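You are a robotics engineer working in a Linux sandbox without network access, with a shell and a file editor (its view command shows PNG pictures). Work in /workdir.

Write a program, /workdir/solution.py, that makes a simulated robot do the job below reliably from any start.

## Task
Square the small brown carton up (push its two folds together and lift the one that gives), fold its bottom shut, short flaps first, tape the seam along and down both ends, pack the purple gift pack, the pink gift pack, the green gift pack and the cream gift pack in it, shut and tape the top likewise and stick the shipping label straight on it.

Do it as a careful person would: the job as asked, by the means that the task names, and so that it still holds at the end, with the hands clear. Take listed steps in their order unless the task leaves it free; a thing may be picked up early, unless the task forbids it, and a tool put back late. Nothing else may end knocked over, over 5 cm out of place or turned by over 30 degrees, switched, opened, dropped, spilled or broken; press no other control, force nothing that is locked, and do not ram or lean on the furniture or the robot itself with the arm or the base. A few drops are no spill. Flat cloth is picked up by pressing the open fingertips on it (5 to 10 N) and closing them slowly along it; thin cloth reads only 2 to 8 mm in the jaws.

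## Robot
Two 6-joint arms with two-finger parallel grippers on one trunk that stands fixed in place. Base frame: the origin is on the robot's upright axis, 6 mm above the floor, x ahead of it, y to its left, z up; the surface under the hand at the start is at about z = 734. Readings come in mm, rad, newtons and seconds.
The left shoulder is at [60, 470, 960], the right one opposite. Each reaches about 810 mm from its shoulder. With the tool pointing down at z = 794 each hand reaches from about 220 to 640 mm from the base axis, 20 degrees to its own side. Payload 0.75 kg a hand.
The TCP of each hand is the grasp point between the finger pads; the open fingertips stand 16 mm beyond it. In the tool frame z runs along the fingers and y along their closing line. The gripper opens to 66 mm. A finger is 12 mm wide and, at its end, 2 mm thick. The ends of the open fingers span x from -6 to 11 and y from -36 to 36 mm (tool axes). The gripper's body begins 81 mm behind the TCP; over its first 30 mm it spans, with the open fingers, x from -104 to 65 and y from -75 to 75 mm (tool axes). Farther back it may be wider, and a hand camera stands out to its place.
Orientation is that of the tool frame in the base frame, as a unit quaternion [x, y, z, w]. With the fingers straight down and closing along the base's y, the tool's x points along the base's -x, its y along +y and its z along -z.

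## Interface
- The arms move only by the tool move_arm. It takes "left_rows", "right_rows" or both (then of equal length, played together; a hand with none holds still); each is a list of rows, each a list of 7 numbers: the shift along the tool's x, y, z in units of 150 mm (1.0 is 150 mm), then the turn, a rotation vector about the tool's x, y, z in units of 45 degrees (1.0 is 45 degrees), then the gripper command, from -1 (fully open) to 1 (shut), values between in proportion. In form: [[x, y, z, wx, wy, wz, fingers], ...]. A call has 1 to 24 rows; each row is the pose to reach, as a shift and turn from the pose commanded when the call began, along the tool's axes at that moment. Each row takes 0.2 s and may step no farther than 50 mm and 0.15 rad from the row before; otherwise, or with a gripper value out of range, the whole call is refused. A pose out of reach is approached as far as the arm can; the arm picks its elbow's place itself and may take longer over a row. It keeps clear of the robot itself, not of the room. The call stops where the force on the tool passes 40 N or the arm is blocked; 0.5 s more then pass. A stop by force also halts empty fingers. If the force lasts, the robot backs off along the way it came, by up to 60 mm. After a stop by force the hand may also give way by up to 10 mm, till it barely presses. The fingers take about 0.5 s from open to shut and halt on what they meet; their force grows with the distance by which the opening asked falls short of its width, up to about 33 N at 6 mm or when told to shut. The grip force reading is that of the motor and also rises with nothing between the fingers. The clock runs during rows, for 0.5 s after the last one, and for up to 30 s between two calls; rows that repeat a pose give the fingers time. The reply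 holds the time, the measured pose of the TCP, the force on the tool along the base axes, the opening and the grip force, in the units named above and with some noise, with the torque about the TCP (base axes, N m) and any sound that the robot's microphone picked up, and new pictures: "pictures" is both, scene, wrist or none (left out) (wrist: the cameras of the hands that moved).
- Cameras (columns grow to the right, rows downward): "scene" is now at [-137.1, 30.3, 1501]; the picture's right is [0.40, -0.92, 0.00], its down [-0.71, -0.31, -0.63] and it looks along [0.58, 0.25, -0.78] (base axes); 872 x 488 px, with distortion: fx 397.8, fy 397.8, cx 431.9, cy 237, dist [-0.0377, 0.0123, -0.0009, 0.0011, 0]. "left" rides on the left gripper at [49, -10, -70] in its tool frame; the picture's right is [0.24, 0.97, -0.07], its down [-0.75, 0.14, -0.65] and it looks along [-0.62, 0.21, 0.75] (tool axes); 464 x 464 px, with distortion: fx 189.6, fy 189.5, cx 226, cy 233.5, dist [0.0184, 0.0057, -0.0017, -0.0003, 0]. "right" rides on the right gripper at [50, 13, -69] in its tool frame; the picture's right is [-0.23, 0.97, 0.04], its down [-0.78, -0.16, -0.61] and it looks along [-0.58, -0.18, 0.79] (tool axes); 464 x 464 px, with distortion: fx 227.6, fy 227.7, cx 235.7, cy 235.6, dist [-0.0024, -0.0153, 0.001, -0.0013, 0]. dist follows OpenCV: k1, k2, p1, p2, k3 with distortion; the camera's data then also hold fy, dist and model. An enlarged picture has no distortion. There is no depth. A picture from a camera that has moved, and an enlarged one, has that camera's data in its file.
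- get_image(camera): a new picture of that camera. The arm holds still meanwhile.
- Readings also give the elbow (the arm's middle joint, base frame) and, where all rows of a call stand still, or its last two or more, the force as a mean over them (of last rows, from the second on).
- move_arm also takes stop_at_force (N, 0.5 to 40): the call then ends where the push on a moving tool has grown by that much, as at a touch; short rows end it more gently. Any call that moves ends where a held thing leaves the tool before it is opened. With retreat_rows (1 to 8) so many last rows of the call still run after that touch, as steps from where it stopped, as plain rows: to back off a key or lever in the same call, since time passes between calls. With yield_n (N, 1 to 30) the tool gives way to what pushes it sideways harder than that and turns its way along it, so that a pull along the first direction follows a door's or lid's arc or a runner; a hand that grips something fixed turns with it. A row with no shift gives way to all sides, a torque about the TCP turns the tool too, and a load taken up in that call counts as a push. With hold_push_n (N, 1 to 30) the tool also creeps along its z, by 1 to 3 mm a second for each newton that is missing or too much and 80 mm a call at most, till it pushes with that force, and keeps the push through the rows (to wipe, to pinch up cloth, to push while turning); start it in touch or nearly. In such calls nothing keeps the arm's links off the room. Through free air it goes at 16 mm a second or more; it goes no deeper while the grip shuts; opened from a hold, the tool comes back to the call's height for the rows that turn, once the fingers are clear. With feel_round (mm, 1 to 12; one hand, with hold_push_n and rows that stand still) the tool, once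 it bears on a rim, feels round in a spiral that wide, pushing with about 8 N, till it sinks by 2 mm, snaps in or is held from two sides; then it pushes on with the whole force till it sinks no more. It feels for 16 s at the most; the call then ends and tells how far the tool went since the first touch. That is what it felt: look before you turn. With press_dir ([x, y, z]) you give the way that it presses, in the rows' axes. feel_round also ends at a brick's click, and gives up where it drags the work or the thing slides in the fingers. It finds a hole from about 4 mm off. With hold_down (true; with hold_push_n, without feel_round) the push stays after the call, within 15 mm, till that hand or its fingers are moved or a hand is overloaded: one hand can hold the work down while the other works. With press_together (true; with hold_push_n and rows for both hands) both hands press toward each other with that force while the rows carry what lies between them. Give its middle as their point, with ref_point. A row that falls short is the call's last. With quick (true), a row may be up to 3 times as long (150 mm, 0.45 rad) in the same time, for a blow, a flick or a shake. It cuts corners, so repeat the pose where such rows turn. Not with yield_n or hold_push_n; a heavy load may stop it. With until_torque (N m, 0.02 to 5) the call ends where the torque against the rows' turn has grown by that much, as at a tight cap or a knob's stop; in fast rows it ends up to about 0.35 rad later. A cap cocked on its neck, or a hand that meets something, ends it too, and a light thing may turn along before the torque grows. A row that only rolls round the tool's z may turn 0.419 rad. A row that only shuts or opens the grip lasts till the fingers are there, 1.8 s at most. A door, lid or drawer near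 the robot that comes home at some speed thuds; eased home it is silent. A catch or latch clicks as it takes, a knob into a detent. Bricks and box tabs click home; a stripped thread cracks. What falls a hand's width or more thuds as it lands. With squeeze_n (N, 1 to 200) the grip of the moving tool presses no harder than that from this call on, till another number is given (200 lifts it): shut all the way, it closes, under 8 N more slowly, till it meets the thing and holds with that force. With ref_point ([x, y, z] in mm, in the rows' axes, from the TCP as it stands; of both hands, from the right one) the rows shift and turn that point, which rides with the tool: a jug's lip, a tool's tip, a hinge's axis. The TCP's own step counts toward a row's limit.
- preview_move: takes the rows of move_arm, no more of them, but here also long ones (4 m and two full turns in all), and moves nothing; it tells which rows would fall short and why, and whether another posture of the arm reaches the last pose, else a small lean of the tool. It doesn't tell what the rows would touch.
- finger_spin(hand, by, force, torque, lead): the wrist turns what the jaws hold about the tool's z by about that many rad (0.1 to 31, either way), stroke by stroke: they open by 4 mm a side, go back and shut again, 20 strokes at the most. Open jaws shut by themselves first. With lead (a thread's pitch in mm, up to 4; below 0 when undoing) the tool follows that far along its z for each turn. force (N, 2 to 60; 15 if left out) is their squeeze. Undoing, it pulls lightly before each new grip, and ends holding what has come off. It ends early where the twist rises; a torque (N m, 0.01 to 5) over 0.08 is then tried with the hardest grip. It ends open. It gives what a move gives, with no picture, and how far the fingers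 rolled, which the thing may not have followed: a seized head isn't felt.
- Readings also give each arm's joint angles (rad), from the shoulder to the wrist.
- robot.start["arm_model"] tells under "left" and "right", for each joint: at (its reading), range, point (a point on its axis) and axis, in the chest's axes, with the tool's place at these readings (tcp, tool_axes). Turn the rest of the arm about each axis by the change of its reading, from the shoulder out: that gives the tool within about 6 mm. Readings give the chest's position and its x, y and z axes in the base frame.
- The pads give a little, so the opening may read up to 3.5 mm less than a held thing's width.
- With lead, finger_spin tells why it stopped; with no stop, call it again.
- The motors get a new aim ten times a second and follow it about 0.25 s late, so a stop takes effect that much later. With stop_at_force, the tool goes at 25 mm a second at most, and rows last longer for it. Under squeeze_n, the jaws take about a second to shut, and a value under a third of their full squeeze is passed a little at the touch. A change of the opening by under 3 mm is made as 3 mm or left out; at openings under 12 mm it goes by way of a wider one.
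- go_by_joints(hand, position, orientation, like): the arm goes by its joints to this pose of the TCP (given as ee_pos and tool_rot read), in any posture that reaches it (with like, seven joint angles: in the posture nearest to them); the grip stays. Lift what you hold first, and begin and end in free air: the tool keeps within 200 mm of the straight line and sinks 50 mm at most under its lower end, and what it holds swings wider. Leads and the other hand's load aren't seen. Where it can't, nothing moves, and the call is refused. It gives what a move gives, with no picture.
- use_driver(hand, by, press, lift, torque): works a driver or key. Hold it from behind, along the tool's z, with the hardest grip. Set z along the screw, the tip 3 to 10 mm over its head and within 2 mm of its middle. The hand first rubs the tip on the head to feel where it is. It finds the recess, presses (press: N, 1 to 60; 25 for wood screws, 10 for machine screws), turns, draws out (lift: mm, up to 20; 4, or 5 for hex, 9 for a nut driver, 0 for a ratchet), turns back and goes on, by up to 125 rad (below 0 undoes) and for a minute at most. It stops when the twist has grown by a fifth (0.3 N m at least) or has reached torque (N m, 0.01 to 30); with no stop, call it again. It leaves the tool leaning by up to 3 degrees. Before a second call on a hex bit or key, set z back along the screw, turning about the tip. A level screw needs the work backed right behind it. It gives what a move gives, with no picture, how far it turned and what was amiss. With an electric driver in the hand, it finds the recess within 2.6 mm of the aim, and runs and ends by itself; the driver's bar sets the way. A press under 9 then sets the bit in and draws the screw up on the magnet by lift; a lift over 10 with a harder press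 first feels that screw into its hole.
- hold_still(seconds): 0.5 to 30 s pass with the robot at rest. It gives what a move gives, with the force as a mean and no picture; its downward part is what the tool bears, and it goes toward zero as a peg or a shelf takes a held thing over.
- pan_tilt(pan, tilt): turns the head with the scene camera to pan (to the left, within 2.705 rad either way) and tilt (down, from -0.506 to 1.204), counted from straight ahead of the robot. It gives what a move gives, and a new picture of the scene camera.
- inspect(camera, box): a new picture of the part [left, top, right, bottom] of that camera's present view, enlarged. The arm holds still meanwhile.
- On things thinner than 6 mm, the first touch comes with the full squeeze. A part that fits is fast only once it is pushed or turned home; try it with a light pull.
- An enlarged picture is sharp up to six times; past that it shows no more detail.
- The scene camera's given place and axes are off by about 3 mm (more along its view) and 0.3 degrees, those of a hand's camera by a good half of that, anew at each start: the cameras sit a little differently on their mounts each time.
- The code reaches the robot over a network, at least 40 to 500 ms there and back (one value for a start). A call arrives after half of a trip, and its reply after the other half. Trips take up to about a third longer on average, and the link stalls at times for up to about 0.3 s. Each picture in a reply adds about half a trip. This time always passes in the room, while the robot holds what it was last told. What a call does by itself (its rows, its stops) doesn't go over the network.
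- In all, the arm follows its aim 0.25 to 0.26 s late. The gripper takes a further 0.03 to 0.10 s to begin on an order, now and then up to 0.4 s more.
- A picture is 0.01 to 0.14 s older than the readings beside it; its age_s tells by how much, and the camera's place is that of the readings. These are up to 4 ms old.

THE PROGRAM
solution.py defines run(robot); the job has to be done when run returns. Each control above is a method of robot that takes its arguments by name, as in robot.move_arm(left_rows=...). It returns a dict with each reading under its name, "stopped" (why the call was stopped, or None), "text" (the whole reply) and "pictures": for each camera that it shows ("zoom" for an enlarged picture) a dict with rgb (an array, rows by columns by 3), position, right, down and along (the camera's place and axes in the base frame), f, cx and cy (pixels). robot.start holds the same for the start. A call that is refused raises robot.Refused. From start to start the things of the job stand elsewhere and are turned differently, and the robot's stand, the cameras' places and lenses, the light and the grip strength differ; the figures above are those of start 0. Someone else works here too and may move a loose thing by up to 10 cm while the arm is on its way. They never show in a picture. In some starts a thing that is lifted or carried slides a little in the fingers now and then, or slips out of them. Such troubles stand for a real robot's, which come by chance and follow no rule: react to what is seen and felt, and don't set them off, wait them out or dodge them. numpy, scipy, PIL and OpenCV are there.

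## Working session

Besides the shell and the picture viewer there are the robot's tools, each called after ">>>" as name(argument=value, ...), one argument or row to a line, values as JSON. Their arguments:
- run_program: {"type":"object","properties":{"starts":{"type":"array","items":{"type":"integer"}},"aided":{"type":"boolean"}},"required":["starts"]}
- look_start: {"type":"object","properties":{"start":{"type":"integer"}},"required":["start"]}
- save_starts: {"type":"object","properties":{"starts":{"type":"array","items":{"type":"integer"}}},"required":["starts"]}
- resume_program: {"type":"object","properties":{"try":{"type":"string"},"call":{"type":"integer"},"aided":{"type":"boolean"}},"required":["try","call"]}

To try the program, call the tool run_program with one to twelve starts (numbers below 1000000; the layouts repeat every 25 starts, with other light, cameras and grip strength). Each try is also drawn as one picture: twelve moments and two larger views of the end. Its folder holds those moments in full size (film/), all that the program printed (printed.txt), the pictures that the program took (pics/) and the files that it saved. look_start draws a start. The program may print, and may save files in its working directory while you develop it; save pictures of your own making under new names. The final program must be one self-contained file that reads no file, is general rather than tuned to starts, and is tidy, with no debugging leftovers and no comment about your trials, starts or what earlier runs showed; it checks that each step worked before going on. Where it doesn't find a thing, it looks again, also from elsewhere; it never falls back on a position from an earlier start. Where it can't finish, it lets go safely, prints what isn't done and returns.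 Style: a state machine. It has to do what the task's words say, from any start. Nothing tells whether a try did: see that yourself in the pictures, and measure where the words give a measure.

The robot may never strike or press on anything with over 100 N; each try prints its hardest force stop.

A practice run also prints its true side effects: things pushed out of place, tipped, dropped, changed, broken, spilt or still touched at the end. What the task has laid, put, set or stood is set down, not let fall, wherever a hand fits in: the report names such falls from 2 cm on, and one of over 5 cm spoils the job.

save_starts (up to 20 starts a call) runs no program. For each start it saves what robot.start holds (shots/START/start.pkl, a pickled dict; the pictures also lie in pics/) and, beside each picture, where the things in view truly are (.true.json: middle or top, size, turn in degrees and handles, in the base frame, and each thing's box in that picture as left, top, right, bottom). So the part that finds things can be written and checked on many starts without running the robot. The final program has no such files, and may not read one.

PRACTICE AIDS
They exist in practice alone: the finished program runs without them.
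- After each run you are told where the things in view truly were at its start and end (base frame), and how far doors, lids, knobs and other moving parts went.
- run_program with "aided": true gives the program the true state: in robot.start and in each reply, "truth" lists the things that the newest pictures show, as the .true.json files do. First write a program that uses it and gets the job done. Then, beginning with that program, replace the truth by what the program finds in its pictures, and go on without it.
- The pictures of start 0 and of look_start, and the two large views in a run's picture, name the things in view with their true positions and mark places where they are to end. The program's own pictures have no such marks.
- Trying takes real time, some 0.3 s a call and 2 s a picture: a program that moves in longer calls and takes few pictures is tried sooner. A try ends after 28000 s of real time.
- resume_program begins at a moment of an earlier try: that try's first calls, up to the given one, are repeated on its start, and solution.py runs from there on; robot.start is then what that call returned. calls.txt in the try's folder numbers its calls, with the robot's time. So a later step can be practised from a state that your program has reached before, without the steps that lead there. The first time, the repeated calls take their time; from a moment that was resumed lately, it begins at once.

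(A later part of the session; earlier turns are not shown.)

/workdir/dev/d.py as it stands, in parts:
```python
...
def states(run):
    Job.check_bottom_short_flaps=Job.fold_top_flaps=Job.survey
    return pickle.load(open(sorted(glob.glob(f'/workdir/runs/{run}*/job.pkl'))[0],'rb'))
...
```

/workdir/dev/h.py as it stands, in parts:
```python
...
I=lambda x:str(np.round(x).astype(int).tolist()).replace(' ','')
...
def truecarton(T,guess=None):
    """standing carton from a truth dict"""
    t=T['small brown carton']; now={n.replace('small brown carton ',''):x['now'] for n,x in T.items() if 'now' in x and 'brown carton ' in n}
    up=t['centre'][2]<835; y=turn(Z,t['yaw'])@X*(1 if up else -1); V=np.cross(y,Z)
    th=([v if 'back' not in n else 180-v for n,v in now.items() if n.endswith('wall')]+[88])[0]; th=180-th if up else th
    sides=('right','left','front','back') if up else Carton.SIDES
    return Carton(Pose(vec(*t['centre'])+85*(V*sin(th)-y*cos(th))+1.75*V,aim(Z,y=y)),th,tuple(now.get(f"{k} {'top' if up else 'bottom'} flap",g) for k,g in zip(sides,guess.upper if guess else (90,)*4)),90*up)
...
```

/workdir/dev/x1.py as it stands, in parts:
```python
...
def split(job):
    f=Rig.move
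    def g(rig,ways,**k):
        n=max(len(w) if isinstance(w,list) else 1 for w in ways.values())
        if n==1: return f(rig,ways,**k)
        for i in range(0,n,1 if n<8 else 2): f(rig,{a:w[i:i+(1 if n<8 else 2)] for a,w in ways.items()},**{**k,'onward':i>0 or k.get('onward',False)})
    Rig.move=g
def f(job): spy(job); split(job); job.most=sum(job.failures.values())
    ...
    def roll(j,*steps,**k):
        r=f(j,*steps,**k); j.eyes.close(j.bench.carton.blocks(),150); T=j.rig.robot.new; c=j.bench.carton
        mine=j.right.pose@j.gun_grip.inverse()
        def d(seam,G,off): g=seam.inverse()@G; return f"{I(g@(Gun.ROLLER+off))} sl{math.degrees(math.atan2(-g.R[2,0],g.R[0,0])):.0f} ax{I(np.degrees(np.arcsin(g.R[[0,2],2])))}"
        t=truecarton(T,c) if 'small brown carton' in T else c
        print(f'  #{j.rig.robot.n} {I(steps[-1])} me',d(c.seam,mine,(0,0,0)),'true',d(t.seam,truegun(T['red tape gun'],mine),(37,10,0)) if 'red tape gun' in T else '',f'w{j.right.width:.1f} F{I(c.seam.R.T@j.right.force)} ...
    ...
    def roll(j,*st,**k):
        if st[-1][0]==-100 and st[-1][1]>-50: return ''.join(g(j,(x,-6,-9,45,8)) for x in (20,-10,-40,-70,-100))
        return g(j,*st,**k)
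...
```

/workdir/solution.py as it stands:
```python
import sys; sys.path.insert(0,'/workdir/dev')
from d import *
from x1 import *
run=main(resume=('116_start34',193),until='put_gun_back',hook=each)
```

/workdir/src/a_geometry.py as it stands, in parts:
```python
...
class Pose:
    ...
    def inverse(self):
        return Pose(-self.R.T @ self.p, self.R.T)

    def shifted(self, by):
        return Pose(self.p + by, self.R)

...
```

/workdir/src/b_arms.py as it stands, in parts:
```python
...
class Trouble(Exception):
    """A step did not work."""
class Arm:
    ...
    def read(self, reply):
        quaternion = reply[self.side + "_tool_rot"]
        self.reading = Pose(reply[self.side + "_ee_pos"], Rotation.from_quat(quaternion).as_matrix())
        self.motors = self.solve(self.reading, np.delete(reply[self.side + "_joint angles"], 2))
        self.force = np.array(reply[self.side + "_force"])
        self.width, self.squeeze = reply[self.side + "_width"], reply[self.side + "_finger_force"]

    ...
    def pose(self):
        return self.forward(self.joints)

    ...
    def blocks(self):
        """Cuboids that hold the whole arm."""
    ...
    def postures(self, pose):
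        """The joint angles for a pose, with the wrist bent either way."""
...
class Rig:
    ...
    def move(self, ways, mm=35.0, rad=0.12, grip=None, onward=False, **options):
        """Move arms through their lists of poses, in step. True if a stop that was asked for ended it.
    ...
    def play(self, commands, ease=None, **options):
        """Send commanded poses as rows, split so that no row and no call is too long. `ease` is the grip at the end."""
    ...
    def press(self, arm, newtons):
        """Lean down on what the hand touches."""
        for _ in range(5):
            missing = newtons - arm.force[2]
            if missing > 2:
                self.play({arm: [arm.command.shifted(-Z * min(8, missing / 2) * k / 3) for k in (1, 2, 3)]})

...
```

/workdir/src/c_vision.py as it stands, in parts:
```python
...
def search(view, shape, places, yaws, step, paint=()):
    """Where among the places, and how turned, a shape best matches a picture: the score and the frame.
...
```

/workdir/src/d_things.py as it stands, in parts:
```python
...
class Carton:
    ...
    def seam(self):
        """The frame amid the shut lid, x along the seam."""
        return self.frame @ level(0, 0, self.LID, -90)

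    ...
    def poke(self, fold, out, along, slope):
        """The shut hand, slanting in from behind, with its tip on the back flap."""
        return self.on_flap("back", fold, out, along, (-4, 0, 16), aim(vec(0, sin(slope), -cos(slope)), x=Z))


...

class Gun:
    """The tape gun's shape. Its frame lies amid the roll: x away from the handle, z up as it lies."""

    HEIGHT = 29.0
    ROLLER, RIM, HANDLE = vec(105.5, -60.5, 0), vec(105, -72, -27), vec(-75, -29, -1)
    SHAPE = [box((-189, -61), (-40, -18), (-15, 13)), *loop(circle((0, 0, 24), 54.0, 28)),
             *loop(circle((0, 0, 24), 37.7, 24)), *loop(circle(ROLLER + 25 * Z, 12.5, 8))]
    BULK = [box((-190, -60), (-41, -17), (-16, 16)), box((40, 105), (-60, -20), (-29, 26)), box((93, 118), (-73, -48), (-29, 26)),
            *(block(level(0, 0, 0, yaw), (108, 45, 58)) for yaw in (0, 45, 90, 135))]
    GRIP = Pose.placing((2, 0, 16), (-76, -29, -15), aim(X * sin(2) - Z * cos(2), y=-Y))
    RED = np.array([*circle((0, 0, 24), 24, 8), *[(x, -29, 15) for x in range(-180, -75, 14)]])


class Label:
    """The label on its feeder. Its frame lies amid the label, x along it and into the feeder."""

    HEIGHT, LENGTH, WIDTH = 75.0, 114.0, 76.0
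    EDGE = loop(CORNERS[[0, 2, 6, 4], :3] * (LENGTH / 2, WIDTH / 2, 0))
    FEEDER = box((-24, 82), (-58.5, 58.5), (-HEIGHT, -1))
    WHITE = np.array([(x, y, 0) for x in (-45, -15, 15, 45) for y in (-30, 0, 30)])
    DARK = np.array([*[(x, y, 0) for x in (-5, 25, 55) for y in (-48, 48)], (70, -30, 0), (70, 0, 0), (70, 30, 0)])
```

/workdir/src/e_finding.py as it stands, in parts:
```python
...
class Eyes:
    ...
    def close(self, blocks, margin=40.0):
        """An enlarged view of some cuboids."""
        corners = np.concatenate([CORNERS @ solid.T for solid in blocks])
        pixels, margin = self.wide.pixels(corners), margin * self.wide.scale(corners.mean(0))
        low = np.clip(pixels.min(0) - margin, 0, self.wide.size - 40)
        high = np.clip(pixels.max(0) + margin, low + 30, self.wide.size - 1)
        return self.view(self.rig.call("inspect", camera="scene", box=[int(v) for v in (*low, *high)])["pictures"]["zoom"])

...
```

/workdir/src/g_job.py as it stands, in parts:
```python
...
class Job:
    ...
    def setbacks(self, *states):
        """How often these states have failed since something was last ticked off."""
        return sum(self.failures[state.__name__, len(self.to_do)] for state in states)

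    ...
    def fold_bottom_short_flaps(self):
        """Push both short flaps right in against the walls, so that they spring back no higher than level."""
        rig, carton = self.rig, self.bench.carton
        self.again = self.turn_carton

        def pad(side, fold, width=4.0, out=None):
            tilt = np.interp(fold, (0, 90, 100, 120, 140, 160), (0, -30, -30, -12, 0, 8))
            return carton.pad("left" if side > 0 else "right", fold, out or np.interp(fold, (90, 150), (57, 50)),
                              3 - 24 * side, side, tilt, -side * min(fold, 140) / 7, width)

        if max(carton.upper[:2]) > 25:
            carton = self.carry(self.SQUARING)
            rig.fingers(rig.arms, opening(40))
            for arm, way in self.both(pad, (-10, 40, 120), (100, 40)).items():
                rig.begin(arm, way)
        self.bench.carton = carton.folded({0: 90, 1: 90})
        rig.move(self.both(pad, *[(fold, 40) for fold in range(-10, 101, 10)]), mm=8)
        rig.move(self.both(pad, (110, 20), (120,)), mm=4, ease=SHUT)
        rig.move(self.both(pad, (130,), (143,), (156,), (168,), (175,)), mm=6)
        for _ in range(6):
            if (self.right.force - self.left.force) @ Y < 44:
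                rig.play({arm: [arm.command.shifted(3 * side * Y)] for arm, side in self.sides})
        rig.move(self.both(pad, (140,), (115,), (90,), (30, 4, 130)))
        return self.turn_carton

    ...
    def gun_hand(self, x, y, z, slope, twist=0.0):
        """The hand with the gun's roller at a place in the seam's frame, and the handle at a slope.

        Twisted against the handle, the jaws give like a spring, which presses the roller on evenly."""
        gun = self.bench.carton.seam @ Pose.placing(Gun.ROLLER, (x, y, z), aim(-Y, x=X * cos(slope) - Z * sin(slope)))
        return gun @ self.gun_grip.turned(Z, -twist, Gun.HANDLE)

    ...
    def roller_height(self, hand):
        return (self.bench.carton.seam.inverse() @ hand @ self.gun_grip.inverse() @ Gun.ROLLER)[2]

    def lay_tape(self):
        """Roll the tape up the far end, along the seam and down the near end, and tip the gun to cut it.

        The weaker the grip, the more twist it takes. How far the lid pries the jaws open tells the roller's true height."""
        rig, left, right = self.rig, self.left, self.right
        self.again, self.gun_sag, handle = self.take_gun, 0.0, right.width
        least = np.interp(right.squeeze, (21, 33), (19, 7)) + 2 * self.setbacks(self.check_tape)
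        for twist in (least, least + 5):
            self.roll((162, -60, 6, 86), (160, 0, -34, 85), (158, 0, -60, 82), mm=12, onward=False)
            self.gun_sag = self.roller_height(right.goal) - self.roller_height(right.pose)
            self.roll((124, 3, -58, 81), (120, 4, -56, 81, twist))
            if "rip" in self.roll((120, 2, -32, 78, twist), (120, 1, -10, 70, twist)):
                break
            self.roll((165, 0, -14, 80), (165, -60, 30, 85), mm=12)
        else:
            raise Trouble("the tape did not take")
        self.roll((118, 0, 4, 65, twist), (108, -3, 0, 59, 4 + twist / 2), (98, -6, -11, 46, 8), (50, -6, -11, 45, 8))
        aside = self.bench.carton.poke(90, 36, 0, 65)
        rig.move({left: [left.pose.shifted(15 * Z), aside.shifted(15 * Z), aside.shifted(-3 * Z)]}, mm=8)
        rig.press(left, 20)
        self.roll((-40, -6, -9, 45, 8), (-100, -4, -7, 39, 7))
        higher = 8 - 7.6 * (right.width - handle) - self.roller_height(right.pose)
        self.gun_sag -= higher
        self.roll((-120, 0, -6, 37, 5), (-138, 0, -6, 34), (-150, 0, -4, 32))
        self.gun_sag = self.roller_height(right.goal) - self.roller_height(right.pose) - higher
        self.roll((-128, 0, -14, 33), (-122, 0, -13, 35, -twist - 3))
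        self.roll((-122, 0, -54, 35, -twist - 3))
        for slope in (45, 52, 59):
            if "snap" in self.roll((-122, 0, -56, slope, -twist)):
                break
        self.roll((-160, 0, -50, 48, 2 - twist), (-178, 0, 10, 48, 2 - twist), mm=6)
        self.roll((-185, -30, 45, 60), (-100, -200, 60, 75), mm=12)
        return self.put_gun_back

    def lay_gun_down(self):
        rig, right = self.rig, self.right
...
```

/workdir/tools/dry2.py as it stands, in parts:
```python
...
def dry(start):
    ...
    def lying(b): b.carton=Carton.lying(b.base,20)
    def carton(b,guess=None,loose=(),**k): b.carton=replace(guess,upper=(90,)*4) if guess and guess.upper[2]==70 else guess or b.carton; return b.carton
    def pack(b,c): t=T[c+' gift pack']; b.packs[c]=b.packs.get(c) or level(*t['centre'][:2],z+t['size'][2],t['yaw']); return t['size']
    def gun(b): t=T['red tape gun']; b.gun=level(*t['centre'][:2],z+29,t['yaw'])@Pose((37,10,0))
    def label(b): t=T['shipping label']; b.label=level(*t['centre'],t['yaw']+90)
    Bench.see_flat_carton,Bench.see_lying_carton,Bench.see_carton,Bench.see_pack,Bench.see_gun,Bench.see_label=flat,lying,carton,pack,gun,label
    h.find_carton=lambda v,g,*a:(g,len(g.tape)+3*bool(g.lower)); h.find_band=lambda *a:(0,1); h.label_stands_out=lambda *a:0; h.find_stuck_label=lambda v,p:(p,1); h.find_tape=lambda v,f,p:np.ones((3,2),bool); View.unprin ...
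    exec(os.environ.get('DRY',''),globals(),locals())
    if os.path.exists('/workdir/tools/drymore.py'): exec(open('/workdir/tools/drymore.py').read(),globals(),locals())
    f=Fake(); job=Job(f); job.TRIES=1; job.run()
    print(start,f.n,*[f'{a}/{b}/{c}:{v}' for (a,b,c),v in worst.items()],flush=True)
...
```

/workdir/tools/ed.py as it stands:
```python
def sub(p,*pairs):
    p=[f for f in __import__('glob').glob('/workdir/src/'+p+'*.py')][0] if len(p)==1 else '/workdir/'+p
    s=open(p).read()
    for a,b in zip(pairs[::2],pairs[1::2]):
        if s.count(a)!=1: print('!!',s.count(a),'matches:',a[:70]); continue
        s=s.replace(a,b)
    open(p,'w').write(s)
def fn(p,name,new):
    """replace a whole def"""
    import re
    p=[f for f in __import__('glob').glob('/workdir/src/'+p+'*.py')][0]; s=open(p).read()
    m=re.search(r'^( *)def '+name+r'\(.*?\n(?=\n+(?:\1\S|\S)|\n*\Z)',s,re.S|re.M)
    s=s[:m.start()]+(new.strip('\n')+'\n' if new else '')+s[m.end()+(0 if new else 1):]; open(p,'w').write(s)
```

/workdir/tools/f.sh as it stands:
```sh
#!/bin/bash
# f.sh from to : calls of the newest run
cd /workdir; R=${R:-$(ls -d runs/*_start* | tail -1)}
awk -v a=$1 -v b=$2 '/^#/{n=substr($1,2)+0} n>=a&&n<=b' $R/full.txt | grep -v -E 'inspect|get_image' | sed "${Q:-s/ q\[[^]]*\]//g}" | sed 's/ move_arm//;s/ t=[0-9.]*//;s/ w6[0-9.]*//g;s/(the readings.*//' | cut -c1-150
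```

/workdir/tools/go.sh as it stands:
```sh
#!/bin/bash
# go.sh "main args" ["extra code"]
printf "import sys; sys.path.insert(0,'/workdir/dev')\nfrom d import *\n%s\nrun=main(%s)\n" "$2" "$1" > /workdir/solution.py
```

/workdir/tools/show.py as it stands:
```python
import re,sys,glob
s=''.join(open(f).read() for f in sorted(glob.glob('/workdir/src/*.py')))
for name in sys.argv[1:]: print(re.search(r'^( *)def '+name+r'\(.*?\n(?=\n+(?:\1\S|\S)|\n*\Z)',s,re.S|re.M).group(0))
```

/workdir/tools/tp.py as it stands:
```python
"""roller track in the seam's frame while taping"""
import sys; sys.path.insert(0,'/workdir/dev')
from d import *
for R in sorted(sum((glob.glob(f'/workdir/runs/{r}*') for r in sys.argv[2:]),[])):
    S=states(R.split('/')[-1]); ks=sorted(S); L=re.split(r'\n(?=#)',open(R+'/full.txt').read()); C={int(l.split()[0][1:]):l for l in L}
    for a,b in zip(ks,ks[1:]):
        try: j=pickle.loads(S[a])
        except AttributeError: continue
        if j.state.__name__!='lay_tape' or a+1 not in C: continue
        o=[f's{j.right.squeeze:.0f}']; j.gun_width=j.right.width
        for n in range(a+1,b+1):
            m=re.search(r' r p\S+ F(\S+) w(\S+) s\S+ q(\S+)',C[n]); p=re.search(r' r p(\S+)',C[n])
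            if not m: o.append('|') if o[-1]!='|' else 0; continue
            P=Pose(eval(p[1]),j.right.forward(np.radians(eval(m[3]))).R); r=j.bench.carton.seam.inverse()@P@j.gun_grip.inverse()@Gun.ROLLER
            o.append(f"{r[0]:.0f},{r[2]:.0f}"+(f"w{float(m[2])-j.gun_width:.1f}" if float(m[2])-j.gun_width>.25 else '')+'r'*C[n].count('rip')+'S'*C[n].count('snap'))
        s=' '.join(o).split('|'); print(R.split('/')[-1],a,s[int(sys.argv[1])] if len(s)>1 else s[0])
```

```bash
cd /workdir && for k in 0 1; do python3 tools/tp.py $k 116_start32 116_start26 | awk 's[$1]++<3' | cut -c1-170; done; grep -E '^@[0-9]+ (hold_lid|check_tape|take_gun|lay_tape)' runs/116_start32/out.txt | head -9 | cut -c1-150; R=runs/116_start32; grep -E '^#(17[0-8]|24[0-9]|25[0-2]) ' $R/full.txt | grep ' l p' | sed -E 's/ q\[[^]]*\]//g' | cut -c1-90
```

```text
116_start26 195 s27 155,-60 101,-59w3.2 97,-17w3.4rr 94,-18w3.6r 35,-13w4.0 
116_start26 274 s27 156,-62 95,-55w3.6 94,-16w3.8rr 75,10r 34,-3w1.7rrr 
116_start26 501 s27 156,-62 96,-57w3.2r 96,-14w3.2rrS 77,-5w2.5r 36,-6w2.5rr 
116_start32 194 s25 155,-60 91,-59w3.4 90,-17w3.4rr 89,-19w3.7r 31,-17w4.4rr 
116_start32 266 s25 157,-60 87,-55w4.0 87,-16w4.0rr 86,-19w4.0r 31,-15w4.0rr 
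116_start32 338 s25 156,-61 81,-52w4.7 80,-16w4.7rr 80,-22w4.7r 31,-16w4.0 
116_start26 195  -61,-12w3.8S -113,-12w3.6 -154,-5 -110,22w4.0r -107,-11w4.4rr -99,-23w4.4S -154,37w3.8 -105,70w1.1 -101,72w1.1
116_start26 274  -58,-3w1.9rrr -112,-6w1.9rrr -151,-6w0.5r -105,24w4.4r -102,-9w4.6r -94,-23w4.6 -93,-24w4.6S -149,36w3.8 -106,66w1.1 -100,67w0.9
116_start26 501  -59,-7w2.5rrrr -115,-9w2.5rrr -151,-5 -109,19w4.0r -107,-17w4.4rrS -99,-27w4.4 -99,-27w4.4S -153,34w3.6 -109,66w1.1 -105,68w1.1
116_start32 194  -59,-16w4.0rrr -115,-14w3.4 -152,-4w0.3S -105,26w5.1r -103,-7w5.4r -95,-21w5.4S -151,36w4.0 -109,65w0.6 -107,68w0.6
116_start32 266  -62,-16w4.0rrr -114,-12w3.0 -155,-8w0.3S -103,27w5.7r -101,-5w5.7r -93,-19w5.7S -148,37w4.0 -106,63w0.6 -103,64w0.6
116_start32 338  -58,-14w4.0S -117,-14w3.0 -150,-5w0.3 -98,34w5.1r -98,-1w5.4rr -88,-15w5.4 -85,-17w5.4S -140,44w4.0 -109,64w1.0 -110,67w0.6 42,100w0.6 272,128w0.6 263,-6
@166 hold_lid F17 1s #179C0.66[90,90,87,90]
@179 take_gun F16 1s #180C0.66 #182g0.79 #183S0.81 #187S0.87[-2,-5,1] #193H0.85[-1,0,-1][0,2,-1]rollerErr[0,-9,-1] #194B-5,0.80
@194 lay_tape F17 0s
@228 check_tape F10 2s #229C0.63 #229C0.64[90,90,87,90] #230C0.64 #231T..................<=====# #232C0.65 #232T..#### #236T=#
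@239 hold_lid F15 1s #240C0.63 #250C0.64
@250 take_gun F17 1s #251C0.63 #253g0.77 #254S0.82 #258S0.88[-2,-5,1] #265H0.85[1,0,1][0,2,-1]rollerErr[0,-9,-1] #266B-5,0.82
@266 lay_tape F17 0s
@300 check_tape F10 1s #301C0.64 #301C0.63[90,90,87,90] #302C0.66 #303T..................<=====# #304C0.64 #304T..#### #308T=#
@311 hold_lid F17 1s #312C0.65 #322C0.62
#170 L485 move_arm l p[382,-11,948] F[2,0,5] w0.0 s20
#171 L485 move_arm l p[382,-11,945] F[2,1,6] w0.0 s19
#172 L486 move_arm l p[381,-13,939] F[2,-1,6] w0.0 s20
#173 L486 move_arm l p[381,-14,937] F[-3,1,10] w0.0 s20
#174 L486 move_arm l p[381,-15,937] F[1,-1,12] w0.0 s20
#175 L486 move_arm l p[382,-16,937] F[-1,2,15] w0.0 s19
#176 L486 move_arm l p[382,-16,936] F[-1,2,16] w0.0 s20
#241 L482 move_arm l p[283,472,1081] F[6,0,2] w0.0 s19
#242 L483 move_arm l p[425,86,1028] F[-9,4,-1] w0.0 s20
#243 L484 move_arm l p[405,39,1000] F[1,-1,2] w0.0 s20
#244 L485 move_arm l p[380,-14,941] F[2,0,2] w0.0 s20
#245 L486 move_arm l p[380,-16,937] F[2,-2,5] w0.0 s20
#246 L486 move_arm l p[380,-17,937] F[2,-1,9] w0.0 s19
#247 L486 move_arm l p[380,-18,937] F[2,0,12] w0.0 s19
#248 L486 move_arm l p[381,-19,936] F[0,0,15] w0.0 s20
#249 L486 move_arm l p[381,-19,936] F[0,1,15] w0.0 s20
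```

```bash
cd /workdir; cat >> dev/x1.py <<'E'
def moved_(job):
    """tell in which call the carton moves"""
    job.most=sum(job.failures.values()); f=getattr(Rig.call,'inner',Rig.call); last=[None]
    def g(rig,name,**k):
        r=f(rig,name,**k)
        if name in('move_arm','go_by_joints'):
            c=job.bench.carton; job.eyes.close(c.blocks(),150); T=rig.robot.new
            if 'small brown carton' in T:
                p=c.seam.inverse()@truecarton(T,c).seam.p
                if last[0] is None or np.abs(p-last[0]).max()>3:
                    L=[x.lineno for x in traceback.extract_stack() if x.filename.endswith('g_job.py')][-2:]
                    print(f'  #{rig.robot.n} L{L} {name} carton',I(p),'roller',I(c.seam.inverse()@job.right.pose@job.gun_grip.inverse()@Gun.ROLLER),'left',I(c.seam.inverse()@job.left.pose@TIP),I(job.left.force),re.findall('heard:.*',r['text']))
                last[0]=p
        return r
    g.inner=f; Rig.call=g
E
tools/go.sh "resume=('116_start32',338),until='check_tape',hook=moved_" "from x1 import *"
```

```text
(no output)
```

>>> resume_program(
  try="116_start32",
  call=338,
  aided=true,
)

```text
start 32: the program ran to its end; ended at 757 s after 64 calls; force stops 0; side effects: order carton back bottom is still touched; picture: runs/118_start32/film.png
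truly, at the start (base frame, mm): small brown carton middle [364.0, 170.0, 742.0], turned -86.0 degrees; purple gift pack middle [247.0, 386.0, 759.0], turned -74.0 degrees; small brown carton inside top [319.0, 167.0, 829.0], turned -86.0 degrees; pink gift pack middle [539.0, 482.0, 759.0], turned 85.0 degrees; green gift pack middle [560.0, 296.0, 759.0], turned -101.0 degrees; cream gift pack middle [409.0, 393.0, 759.0], turned -30.0 degrees; shipping label middle [624.0, -118.0, 816.0], turned -86.0 degrees; small brown carton back bottom flap middle [282.0, -6.0, 752.0], turned to 0.0 degrees (shut 90.0, open 0.0); small brown carton back wall middle [375.0, 0.0, 752.0], turned to 178.0 degrees (shut 90.0, open 0.0); small brown carton front bottom flap middle [270.0, 163.0, 742.0], turned to 0.0 degrees (shut 90.0, open 0.0); small brown carton back top flap middle [469.0, 7.0, 752.0], turned to 0.0 degrees (shut 90.0, open 0.0); small brown carton left bottom flap middle [272.0, 198.0, 749.0], turned to 0.0 degrees (shut 90.0, open 0.0); small brown carton left wall middle [361.0, 205.0, 749.0], turned to 2.0 degrees (shut 90.0, open 0.0); small brown carton front top flap middle [457.0, 176.0, 742.0], turned to 0.0 degrees (shut 90.0, open 0.0); small brown carton left top flap middle [451.0, 211.0, 749.0], turned to 0.0 degrees (shut 90.0, open 0.0); pink ribbon reel middle [642.0, 483.0, 751.0], turned -82.0 degrees
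truly, at the end (base frame, mm): small brown carton middle [371.0, -103.0, 877.0], turned -23.0 degrees; purple gift pack middle [247.0, 386.0, 759.0], turned -74.0 degrees; small brown carton inside top [406.0, -24.0, 921.0], turned -23.0 degrees; pink gift pack middle [539.0, 482.0, 759.0], turned 85.0 degrees; green gift pack middle [560.0, 296.0, 759.0], turned -101.0 degrees; cream gift pack middle [409.0, 393.0, 759.0], turned -30.0 degrees; shipping label middle [624.0, -118.0, 816.0], turned -86.0 degrees; small brown carton back bottom flap middle [429.0, 14.0, 927.0], turned to 90.3 degrees (shut 90.0, open 0.0); small brown carton back wall middle [446.0, 54.0, 877.0], turned to 92.3 degrees (shut 90.0, open 0.0); small brown carton right bottom flap middle [482.0, -55.0, 923.0], turned to 90.5 degrees (shut 90.0, open 0.0); small brown carton left bottom flap middle [336.0, 5.0, 921.0], turned to 93.2 degrees (shut 90.0, open 0.0); small brown carton front bottom flap middle [389.0, -64.0, 927.0], turned to 90.2 degrees (shut 90.0, open 0.0); small brown carton right wall middle [521.0, -73.0, 877.0], turned to 87.7 degrees (shut 90.0, open 0.0); small brown carton left wall middle [297.0, 24.0, 877.0], turned to 87.7 degrees (shut 90.0, open 0.0); small brown carton back top flap middle [446.0, 53.0, 783.0], turned to 1.3 degrees (shut 90.0, open 0.0); small brown carton left top flap middle [297.0, 24.0, 787.0], turned to 0.0 degrees (shut 90.0, open 0.0)
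truly, parts that move: small brown carton back bottom flap turns from 90 (shut) to 0 (open) degrees: 0 at the start, -0.3 to 90.3 on the way, 90.3 at the end; small brown carton back wall turns from 90 (shut) to 0 (open) degrees: 178 at the start, 47.3 to 178 on the way, 92.3 at the end; small brown carton front bottom flap turns from 90 (shut) to 0 (open) degrees: 0 at the start, -0.2 to 90.4 on the way, 90.2 at the end; small brown carton back top flap turns from 90 (shut) to 0 (open) degrees: 0 at the start, -0.1 to 1.5 on the way, 1.3 at the end; small brown carton left bottom flap turns from 90 (shut) to 0 (open) degrees: 0 at the start, -0.1 to 163.9 on the way, 93.2 at the end; small brown carton left wall turns from 90 (shut) to 0 (open) degrees: 2 at the start, 2 to 132.7 on the way, 87.7 at the end; small brown carton front top flap turns from 90 (shut) to 0 (open) degrees: 0 at the start, 0 to 2.5 on the way, 0.8 at the end; small brown carton left top flap turns from 90 (shut) to 0 (open) degrees: 0 at the start, 0 to 0.1 on the way, 0 at the end
```

```bash
cd /workdir && R=$(ls -d runs/* | tail -1); echo $R; cut -c1-170 $R/out.txt; grep -E '^@[0-9]+ (hold_lid|check_tape|take_gun)' runs/116_start32/out.txt | tail -n +7 | cut -c1-100
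```

```text
runs/118_start32
  #340 L[570, 556] move_arm carton [-2,1,0] roller [156,0,-60] left [-21,-22,2] [4,-3,17] []
  #368 L[587, 556] move_arm carton [4,1,0] roller [-99,1,33] left [10,45,3] [1,-1,16] ['heard: rip']
   #377 L556 !! right hand out of reach: row 2 (row 2: the arm can't take that pose from this posture; short by 6.0 mm and 0.017 rad)
lay_tape: right hand out of reach, approached as far as the arm can: row 2 (row 2: the arm can't take that pose from this posture
   #379 swing
   #399 swing
@338 lay_tape F18 2s
@402 END ['shut and tape its bottom']
@311 hold_lid F17 1s #312C0.65 #322C0.62
@322 take_gun F19 1s #323C0.62 #325g0.78 #326S0.83 #330S0.88[-2,-4,1] #337H0.85[2,0,-1][0,2,-1]rolle
@371 take_gun F17 1s #372C0.66 #374g0.79 #375S0.81 #379S0.90[-2,-5,1] #386H0.84[-1,0,0][0,2,-1]rolle
@421 check_tape F14 1s #422C0.66 #422C0.55[90,90,32,63] ERR [3,-2,0] yaw-0.2 th-0.3 [0,0,-58,0] #423
@432 hold_lid F16 1s #433C0.68 #443C0.66
@443 take_gun F16 1s #444C0.65 #446g0.77 #447S0.82 #451S0.89[-3,-5,1] #457H0.83[1,0,-2][0,2,-1]rolle
@493 check_tape F13 5s #494C0.29 ERR [103,-28,0] yaw0.9 th0.3 [0,0,0,0] #494C0.28[90,94,37,58] ERR [
@505 hold_lid F17 1s #506C0.60 #510C0.62 #517C0.66 #527C0.66
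@527 take_gun F16 1s #528C0.64 #530g0.78 #531S0.84 #535S0.90[-2,-5,1] #542H0.84[2,0,-1][0,2,-1]rolle
@579 check_tape F13 5s #580C0.16 ERR [57,-100,0] yaw-26.0 th1.7 [-3,0,0,0] #580C0.13[90,93,43,47] ER
```

```bash
cd /workdir && grep -E '^#(35[5-9]) ' runs/116_start32/full.txt | cut -c1-120; grep -hE -B1 "can't take that pose" runs/11[56]_*/full.txt | grep '^#' | cut -c1-120; for k in 0 1; do python3 tools/tp.py $k 116_start32 | tail -2 | cut -c1-170; done; tools/go.sh "resume=('116_start32',458),until='check_tape',hook=moved_" "from x1 import *"
```

```text
#355 L556 move_arm r p[187,65,1033] F[-1,9,-8] w27.2 s25 q[85,14,116,34,-43,-87]
#356 L556 move_arm r p[202,58,1046] F[-2,8,-7] w27.2 s25 q[82,12,117,31,-41,-79]
#357 L556 move_arm r p[147,83,1102] F[0,2,-9] w25.8 s25 q[91,10,107,54,-38,-104]
#358 L556 move_arm r p[203,-145,1180] F[0,6,-2] w22.8 s25 q[69,-39,136,55,-6,-72]
#359 L556 move_arm r p[204,-158,1184] F[1,6,-3] w22.4 s25 q[66,-42,137,49,-2,-64]
#357 L542 move_arm r p[142,-105,1177] F[1,6,-3] w22.7 s27 q[78,-35,133,11,-2,-27]
#285 L542 move_arm r p[205,-145,1176] F[2,6,-3] w21.8 s25 q[66,-39,137,0,-4,-16]
#340 L542 move_arm r p[210,-146,1182] F[2,6,-3] w21.6 s24 q[66,-39,135,19,-3,-34]
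#359 L556 move_arm r p[204,-158,1184] F[1,6,-3] w22.4 s25 q[66,-42,137,49,-2,-64]
#286 L556 move_arm r p[207,-134,1183] F[2,6,-2] w23.4 s22 q[66,-36,134,5,-4,-23]
#385 L556 move_arm r p[216,-126,1181] F[1,5,-2] w23.4 s27 q[66,-34,131,31,-2,-49]
#588 L556 move_arm r p[208,-119,1182] F[1,7,-3] w21.6 s27 q[67,-33,131,13,-3,-32]
116_start32 458 s25 158,-58 75,-51w5.1 72,-17w5.1rr 82,-30w4.0rr 43,-26w3.0 
116_start32 543 s24 157,-59 70,-48w6.1 67,-16w6.1rr 78,-30w4.0 40,-28w3.4 
116_start32 458  -61,-14w4.4r -114,-14w3.7r -149,5w1.0 -83,51rSS -80,16 -74,13r -66,9w0.6r -64,-1w1.7 -136,48r -113,60S -102,63
116_start32 543  -61,-20w5.4 -116,-15w4.0S -150,4w1.0 -81,62rrS -78,15 -71,17 -63,13 -58,9w0.6 -131,54r -117,60S -103,64
```

>>> resume_program(
  try="116_start32",
  call=458,
  aided=true,
)

```text
start 32: the program ran to its end; ended at 1050 s after 68 calls; force stops 0; side effects: none; picture: runs/119_start32/film.png
truly, at the start (base frame, mm): small brown carton middle [364.0, 170.0, 742.0], turned -86.0 degrees; purple gift pack middle [247.0, 386.0, 759.0], turned -74.0 degrees; small brown carton inside top [319.0, 167.0, 829.0], turned -86.0 degrees; pink gift pack middle [539.0, 482.0, 759.0], turned 85.0 degrees; green gift pack middle [560.0, 296.0, 759.0], turned -101.0 degrees; cream gift pack middle [409.0, 393.0, 759.0], turned -30.0 degrees; shipping label middle [624.0, -118.0, 816.0], turned -86.0 degrees; small brown carton back bottom flap middle [282.0, -6.0, 752.0], turned to 0.0 degrees (shut 90.0, open 0.0); small brown carton back wall middle [375.0, 0.0, 752.0], turned to 178.0 degrees (shut 90.0, open 0.0); small brown carton front bottom flap middle [270.0, 163.0, 742.0], turned to 0.0 degrees (shut 90.0, open 0.0);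 small brown carton back top flap middle [469.0, 7.0, 752.0], turned to 0.0 degrees (shut 90.0, open 0.0); small brown carton left bottom flap middle [272.0, 198.0, 749.0], turned to 0.0 degrees (shut 90.0, open 0.0); small brown carton left wall middle [361.0, 205.0, 749.0], turned to 2.0 degrees (shut 90.0, open 0.0); small brown carton front top flap middle [457.0, 176.0, 742.0], turned to 0.0 degrees (shut 90.0, open 0.0); small brown carton left top flap middle [451.0, 211.0, 749.0], turned to 0.0 degrees (shut 90.0, open 0.0); pink ribbon reel middle [642.0, 483.0, 751.0], turned -82.0 degrees
truly, at the end (base frame, mm): small brown carton middle [292.0, -73.0, 877.0], turned -16.0 degrees; purple gift pack middle [247.0, 386.0, 759.0], turned -74.0 degrees; small brown carton inside top [316.0, 11.0, 921.0], turned -16.0 degrees; pink gift pack middle [539.0, 482.0, 759.0], turned 85.0 degrees; green gift pack middle [560.0, 296.0, 759.0], turned -101.0 degrees; cream gift pack middle [409.0, 393.0, 759.0], turned -30.0 degrees; shipping label middle [624.0, -118.0, 816.0], turned -86.0 degrees; red tape gun middle [436.0, -280.0, 769.0], turned 29.0 degrees; white liner pad middle [516.0, -587.0, 753.0], turned -80.0 degrees; small brown carton back wall middle [346.0, 92.0, 877.0], turned to 92.3 degrees (shut 90.0, open 0.0)
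truly, parts that move: small brown carton back bottom flap turns from 90 (shut) to 0 (open) degrees: 0 at the start, 0 to 90.3 on the way, 90.3 at the end; small brown carton back wall turns from 90 (shut) to 0 (open) degrees: 178 at the start, 92.2 to 178 on the way, 92.3 at the end; small brown carton front bottom flap turns from 90 (shut) to 0 (open) degrees: 0 at the start, 0 to 90.4 on the way, 90.2 at the end; small brown carton back top flap turns from 90 (shut) to 0 (open) degrees: 0 at the start, 0 to 1.8 on the way, 1.8 at the end; small brown carton left bottom flap turns from 90 (shut) to 0 (open) degrees: 0 at the start, 0 to 93.2 on the way, 93.1 at the end; small brown carton left wall turns from 90 (shut) to 0 (open) degrees: 2 at the start, 2 to 87.8 on the way, 87.7 at the end; small brown carton front top flap turns from 90 (shut) to 0 (open) degrees: 0 at the start, -0.6 to 2 on the way, -0.3 at the end; small brown carton left top flap turns from 90 (shut) to 0 (open) degrees: 0 at the start, 0 to 0 on the way, 0 at the end
```

```bash
cd /workdir && R=$(ls -d runs/* | tail -1); echo $R; cut -c1-170 $R/out.txt
```

```text
runs/119_start32
  #460 L[570, 556] move_arm carton [-3,0,0] roller [155,0,-59] left [-21,-22,3] [2,-2,15] []
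  #464 L[573, 556] move_arm carton [-9,2,0] roller [69,-2,-16] left [-21,-22,3] [2,-1,16] ['heard: rip, rip']
  #468 L[578, 556] move_arm carton [-60,4,0] roller [41,-11,-27] left [-20,-22,3] [3,-2,16] []
  #470 L[37, 580] move_arm carton [-109,2,0] roller [29,-8,-22] left [6,47,8] [1,-1,2] []
@458 lay_tape F18 2s
@502 put_gun_back F18 1s
   #521 swing
@516 check_gun_back F6 1s #525g0.77 #526S0.80[1,-2,1]
@526 END ['shut and tape its bottom']
```

```bash
cd /workdir; cat > /tmp/t.py <<'E'
import sys; sys.path.insert(0,'/workdir/dev')
from d import *
for R,k in (('116_start26',195),('116_start26',501),('116_start32',338),('116_start35',220)):
    j=pickle.loads(states(R)[k])
    print(R,k,*[I(np.degrees(j.right.postures(j.gun_hand(*s))[1][3:])) for s in ((-185,-30,45,60),(-100,-200,60,75),(-150,-170,60,60),(-170,-120,50,60),(-130,-170,30,55),(-100,-200,30,50),(138,-150,35,80))])
E
python3 /tmp/t.py
```

```text
116_start26 195 [65,-30,-90] [67,-5,-82] [76,-36,-101] [70,-35,-93] [65,-38,-93] [66,-39,-98] [-81,-51,59]
116_start26 501 [49,-37,-70] [18,-25,-32] [54,-43,-72] [51,-43,-69] [46,-49,-67] [46,-51,-71] [-66,-51,38]
116_start32 338 [60,-29,-86] [-6,-3,-10] [74,-33,-100] [66,-33,-91] [62,-36,-91] [64,-36,-98] [-80,-54,58]
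116_start35 220 [72,-30,-97] [96,-8,-111] [82,-36,-106] [75,-35,-99] [71,-38,-98] [72,-40,-104] [-83,-50,62]
```

```bash
cd /workdir && cat > /tmp/e.py <<'E'
import sys; sys.path.insert(0,'/workdir/tools')
from ed import *
fn('g','lay_tape','''    def lay_tape(self):
        """Roll the tape up the far end, along the seam and down the near end, and tip the gun to cut it.

        The jaws press hardest while they are being pried open, so on each face the twist grows; a weak grip needs more
        of it. How far the lid pries them tells the roller's true height."""
        rig, left, right = self.rig, self.left, self.right
        self.again, self.gun_sag, handle = self.take_gun, 0.0, right.width
        least = np.interp(right.squeeze, (21, 33), (15, 7)) + (0, 3, -1)[self.setbacks(self.check_tape) % 3]
        for twist in (least, least + 4):
            self.roll((162, -60, 6, 86), (160, 0, -34, 85), (158, 0, -60, 82), mm=12, onward=False)
            self.gun_sag = self.roller_height(right.goal) - self.roller_height(right.pose)
            self.roll((124, 3, -58, 81), (121, 4, -56, 81, twist))
            if "rip" in self.roll((121, 2, -32, 79, twist + 1), (121, 1, -10, 74, twist + 2)):
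                break
            self.roll((165, 0, -14, 80), (165, -60, 30, 85), mm=12)
        else:
            raise Trouble("the tape did not take")
        self.roll((121, 0, 6, 72, twist + 2), (124, -2, 15, 64), (110, -4, 12, 52), (104, -5, 0, 48, 3), (50, -6, 0, 45, 5))
        aside = self.bench.carton.poke(90, 36, 0, 65)
        rig.move({left: [left.pose.shifted(15 * Z), aside.shifted(15 * Z), aside.shifted(-3 * Z)]}, mm=8)
        rig.press(left, 20)
        self.roll((-40, -6, 0, 45, 9), (-95, -4, 0, 41, 11))
        higher = 8 - 7.6 * (right.width - handle) - self.roller_height(right.pose)
        self.gun_sag -= higher
        self.roll((-138, 0, 1, 37, 13), (-150, 0, -4, 32))
        self.gun_sag = self.roller_height(right.goal) - self.roller_height(right.pose) - higher
        self.roll((-128, 0, -14, 33), (-122, 0, -13, 35, -twist - 2))
        self.roll((-122, 0, -54, 35, -twist - 4))
        for slope in (45, 52, 59):
            if "snap" in self.roll((-122, 0, -56, slope, -twist)):
                break
        self.roll((-160, 0, -50, 48, 2 - twist), (-178, 0, 10, 48, 2 - twist), mm=6)
        self.roll((-185, -30, 45, 60), (-120, -190, 60, 62), mm=12)
        return self.put_gun_back
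''')
sub('b','''        for _ in range(5):
            missing = newtons - arm.force[2]
            if missing > 2:
                self.play({arm: [arm.command.shifted(-Z * min(8, missing / 2) * k / 3) for k in (1, 2, 3)]})''',
'''        for _ in range(6):
            missing = newtons - arm.force[2]
            if missing > 2:
                self.play({arm: [arm.command.shifted(-Z * min(8, missing / 1.3) * k / 3) for k in (1, 2, 3)]})''')
E
python3 /tmp/e.py; OMP_NUM_THREADS=1 python3 tools/dry2.py 1 | cut -c1-100; tools/go.sh "resume=('116_start34',193),until='flip_carton',hook=t" "from x1 import *"
```

```text
1 355 at/[380,90,0]/:18 take_gun/r/swing: gz/tak/:0.59 gz/lay/:0.03 gz/put/:0.6 check_gun_back/r/swi
```

>>> resume_program(
  try="116_start34",
  call=193,
  aided=true,
)

```text
start 34: the program ran to its end; ended at 457 s after 55 calls; force stops 0; side effects: none; picture: runs/120_start34/film.png
truly, at the start (base frame, mm): small brown carton middle [338.0, 129.0, 751.0], turned -91.0 degrees; purple gift pack middle [581.0, 420.0, 769.0], turned -73.0 degrees; small brown carton inside top [294.0, 130.0, 838.0], turned -91.0 degrees; pink gift pack middle [377.0, 424.0, 769.0], turned -78.0 degrees; green gift pack middle [467.0, 422.0, 769.0], turned -95.0 degrees; cream gift pack middle [271.0, 407.0, 769.0], turned 70.0 degrees; shipping label middle [648.0, -127.0, 825.0], turned -83.0 degrees; small brown carton back wall middle [335.0, -41.0, 761.0], turned to 178.0 degrees (shut 90.0, open 0.0); small brown carton back bottom flap middle [241.0, -39.0, 761.0], turned to 0.0 degrees (shut 90.0, open 0.0); small brown carton front bottom flap middle [244.0, 131.0, 751.0], turned to 0.0 degrees (shut 90.0, open 0.0); small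 brown carton left bottom flap middle [249.0, 166.0, 758.0], turned to 0.0 degrees (shut 90.0, open 0.0); small brown carton left wall middle [339.0, 164.0, 758.0], turned to 2.0 degrees (shut 90.0, open 0.0); small brown carton back top flap middle [429.0, -43.0, 761.0], turned to 0.0 degrees (shut 90.0, open 0.0); small brown carton front top flap middle [432.0, 127.0, 751.0], turned to 0.0 degrees (shut 90.0, open 0.0); small brown carton left top flap middle [429.0, 162.0, 758.0], turned to 0.0 degrees (shut 90.0, open 0.0); red tape gun middle [435.0, -340.0, 779.0], turned 10.0 degrees
truly, at the end (base frame, mm): small brown carton middle [356.0, -105.0, 886.0], turned -26.0 degrees; purple gift pack middle [581.0, 420.0, 769.0], turned -73.0 degrees; small brown carton inside top [395.0, -27.0, 931.0], turned -26.0 degrees; pink gift pack middle [377.0, 424.0, 769.0], turned -78.0 degrees; green gift pack middle [467.0, 422.0, 769.0], turned -95.0 degrees; cream gift pack middle [271.0, 407.0, 769.0], turned 70.0 degrees; shipping label middle [648.0, -127.0, 825.0], turned -83.0 degrees; red tape gun middle [446.0, -340.0, 779.0], turned 10.0 degrees; white liner pad middle [528.0, -599.0, 763.0], turned -82.0 degrees; small brown carton front bottom flap middle [375.0, -66.0, 937.0], turned to 90.3 degrees (shut 90.0, open 0.0)
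truly, parts that move: small brown carton back wall turns from 90 (shut) to 0 (open) degrees: 178 at the start, 91.4 to 178 on the way, 91.5 at the end; small brown carton back bottom flap turns from 90 (shut) to 0 (open) degrees: 0 at the start, 0 to 89.7 on the way, 89.7 at the end; small brown carton front bottom flap turns from 90 (shut) to 0 (open) degrees: 0 at the start, 0 to 90.4 on the way, 90.3 at the end; small brown carton left bottom flap turns from 90 (shut) to 0 (open) degrees: 0 at the start, 0 to 94 on the way, 94 at the end; small brown carton left wall turns from 90 (shut) to 0 (open) degrees: 2 at the start, 2 to 88.6 on the way, 88.5 at the end; small brown carton back top flap turns from 90 (shut) to 0 (open) degrees: 0 at the start, 0 to 0.4 on the way, 0.4 at the end; small brown carton front top flap turns from 90 (shut) to 0 (open) degrees: 0 at the start, 0 to 2.5 on the way, 1.7 at the end; small brown carton left top flap turns from 90 (shut) to 0 (open) degrees: 0 at the start, 0 to 0.1 on the way, 0.1 at the end
```

```bash
cd /workdir && R=$(ls -d runs/* | tail -1); echo $R; cut -c1-170 $R/out.txt; grep -hE -A1 'askew|left the tool' runs/11[56]*/out.txt | grep '^@' | cut -c1-200; R=runs/116_start34 tools/f.sh 411 420 | cut -c1-120;  R=runs/115_start34 tools/f.sh 258 267 | cut -c1-120
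```

```text
runs/120_start34
grip 20.5 21.8
  #195 [158,0,-60,82] me [155,1,-59] sl83 ax[0,0] true [154,3,-55] sl82 ax[2,-3] w21.8 F[1,1,-1]  c [3,-7,0]
  #197 [121,4,-56,81,15] me [90,0,-56] sl93 ax[-1,0] true [136,0,-59] sl78 ax[1,-2] w25.5 F[2,-2,-4]  c [3,-7,0]
  #199 [121,1,-10,74,17] me [86,-4,-12] sl88 ax[-1,0] true [136,-7,-12] sl72 ax[3,-1] w25.7 F[11,8,-6] rr c [3,-7,0]
  #203 [50,-6,0,45,5] me [42,-1,5] sl48 ax[0,-1] true [59,-2,11] sl43 ax[3,-3] w22.4 F[2,7,0] rrr c [2,-6,0]
  #213 [-95,-4,0,41,11] me [-118,0,-6] sl50 ax[0,-2] true [-88,-2,10] sl41 ax[3,-2] w23.7 F[2,-6,2] rrrrrr c [2,-6,0]
  #215 [-150,0,-4,32] me [-153,-1,-11] sl34 ax[0,0] true [-159,-4,-28] sl41 ax[1,-1] w23.4 F[3,-5,-3] r c [2,-6,0]
  #217 [-122,0,-13,35,-17] me [-106,1,21] sl23 ax[1,0] true [-135,-4,-27] sl41 ax[1,-2] w27.8 F[-9,6,-6] r c [2,-6,0]
  #219 [-122,0,-54,35,-19] me [-103,0,-10] sl21 ax[0,0] true [-135,-4,-64] sl42 ax[-1,-3] w28.6 F[-7,1,1] r c [2,-6,0]
  #221 [-122,0,-56,45,-15] me [-96,1,-19] sl32 ax[1,0] true [-143,-5,-66] sl54 ax[0,-2] w28.6 F[-6,7,-6] S c [2,-6,0]
  #223 [-178,0,10,48,-13] me [-149,-1,36] sl37 ax[0,0] true [-183,-7,0] sl54 ax[0,-1] w26.8 F[0,0,-9]  c [2,-6,0]
  #225 [-120,-190,60,62] me [-124,-190,67] sl63 ax[0,0] true [-150,-196,43] sl74 ax[3,-1] w24.7 F[-2,5,-3]  c [2,-6,0]
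@193 lay_tape F18 1s
@225 put_gun_back F18 0s
   #235 swing
@232 check_gun_back F6 1s #237g0.79 #238S0.81[1,8,0]
@238 check_tape F14 1s #239C0.69 #239C0.61[89,91,27,63] ERR [1,8,0] yaw0.1 th0.7 [0,0,-63,0] #240C0.67 #241T========= #242C0.68 #242T=# #246T=#
@248 END ['pack the purple gift pack']
#411 L515 r p[556,-466,1104] F[0,-1,2] w50.2 s0
#412 L515 go_by_joints r p[533,-338,984] F[0,0,1] w50.2 s0
#413 L515 r p[404,-360,851] F[0,0,1] w50.2 s0
#415 L518 r p[410,-364,779] F[-5,-2,2] w50.2 s0
#416 L519 r p[413,-364,780] F[-7,0,1] w50.2 s0
#417 L520 r p[413,-364,780] F[-6,-1,1] w22.6 s22
#418 L526 r p[416,-397,803] F[2,0,0] w0.0 s16
   !! ['stopped in row 11 (right hand): the held thing left the tool; the commanded pose is now the measured one']
#419 L56 r p[419,-434,863] F[-1,2,-5] w0.0 s16
#420 L57 r p[592,-509,1024] F[7,-2,-1] w0.0 s16
#258 L505 r p[409,-362,778] F[-5,-1,2] w49.9 s0
#259 L506 r p[414,-362,780] F[-4,-1,0] w49.9 s0
#260 L506 r p[414,-360,780] F[2,0,-1] w49.9 s0
#261 L507 r p[414,-360,780] F[2,1,5] w22.6 s22
#262 L513 r p[415,-404,918] F[-1,1,-9] w21.8 s20
#263 L522 r p[469,-219,1159] F[7,1,-4] w21.8 s20
#265 L585 r p[407,-406,921] F[-2,0,-1] w23.1 s3
#266 L586 r p[408,-406,922] F[-1,-1,0] w0.0 s16
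   !! ['stopped in row 1 (right hand): the held thing left the tool; the commanded pose is now the measured one']
#267 L56 r p[413,-449,975] F[0,0,-5] w0.0 s17
```

```bash
cd /workdir && cat > /tmp/e.py <<'E'
import sys; sys.path.insert(0,'/workdir/tools')
from ed import *
sub('g','''        self.roll((-128, 0, -14, 33), (-122, 0, -13, 35, -twist - 2))
        self.roll((-122, 0, -54, 35, -twist - 4))
        for slope in (45, 52, 59):
            if "snap" in self.roll((-122, 0, -56, slope, -twist)):''','''        self.roll((-128, 0, -12, 32), (-122, 0, -10, 33, -twist - 1))
        self.roll((-122, 0, -51, 33, -twist - 3))
        for slope in (44, 51, 58):
            if "snap" in self.roll((-122, 0, -53, slope, -twist)):''')
E
python3 /tmp/e.py; cat > tools/slips.py <<'E'
import re,glob,sys,collections
T=collections.OrderedDict()
for R in sorted(glob.glob('/workdir/runs/*')):
    try: O=open(R+'/out.txt').read(); F=open(R+'/full.txt').read()
    except FileNotFoundError: continue
    if not re.search(r'^@0 survey',O,re.M): continue
    s=int(R.split('start')[1]); t=T.setdefault(s,[0,0,[]])
    t[0]+=len(re.findall(r'^@\d+ take_gun',O,re.M)); t[1]+=len(re.findall(r'^@\d+ pack_gift',O,re.M))
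    t[2]+=[R[14:17]+':'+a+('' if 'left' in b else '/'+b[:5]) for a,b in re.findall(r'^([a-z_ ]+): .*(left the tool|slipped|askew)',O,re.M)]
for s,t in sorted(T.items()): print(s,*t)
E
python3 tools/slips.py; python3 - <<'E'
import re
s=open('/workdir/src/d_things.py').read(); print(s[s.index('class Gun'):s.index('class Label') if s.index('class Label')>s.index('class Gun') else None])
E
python3 tools/show.py find_gun
```

```text
0 4 4 []
1 12 12 []
2 2 4 []
3 8 4 ['096:straighten_gun/askew']
4 6 11 ['104:letting go']
5 2 5 ['096:pack_gift']
6 7 6 []
7 12 8 ['096:straighten_gun/askew', '096:straighten_gun']
8 2 4 []
9 3 4 []
10 2 4 []
11 5 8 []
25 7 4 []
26 7 4 []
27 7 4 []
28 2 4 []
29 4 5 ['106:pack_gift']
30 2 4 []
31 2 4 []
32 17 0 []
33 2 4 []
34 12 0 ['115:take_gun/askew', '115:letting go', '116:take_gun', '116:letting go']
35 10 0 []
36 12 0 ['116:take_gun/askew']
class Gun:
    """The tape gun's shape. Its frame lies amid the roll: x away from the handle, z up as it lies."""

    HEIGHT = 29.0
    ROLLER, RIM, HANDLE = vec(105.5, -60.5, 0), vec(105, -72, -27), vec(-75, -29, -1)
    SHAPE = [box((-189, -61), (-40, -18), (-15, 13)), *loop(circle((0, 0, 24), 54.0, 28)),
             *loop(circle((0, 0, 24), 37.7, 24)), *loop(circle(ROLLER + 25 * Z, 12.5, 8))]
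    BULK = [box((-190, -60), (-41, -17), (-16, 16)), box((40, 105), (-60, -20), (-29, 26)), box((93, 118), (-73, -48), (-29, 26)),
            *(block(level(0, 0, 0, yaw), (108, 45, 58)) for yaw in (0, 45, 90, 135))]
    GRIP = Pose.placing((2, 0, 16), (-76, -29, -15), aim(X * sin(2) - Z * cos(2), y=-Y))
    RED = np.array([*circle((0, 0, 24), 24, 8), *[(x, -29, 15) for x in range(-180, -75, 14)]])



def find_gun(view, places):
    red = ramp(view.tones[..., 1], 0.7, 1.2)
    return search(view, Gun.SHAPE, likely(view, places, red, 0.6), range(-180, 180, 5), 7, [(Gun.RED, red)])
```

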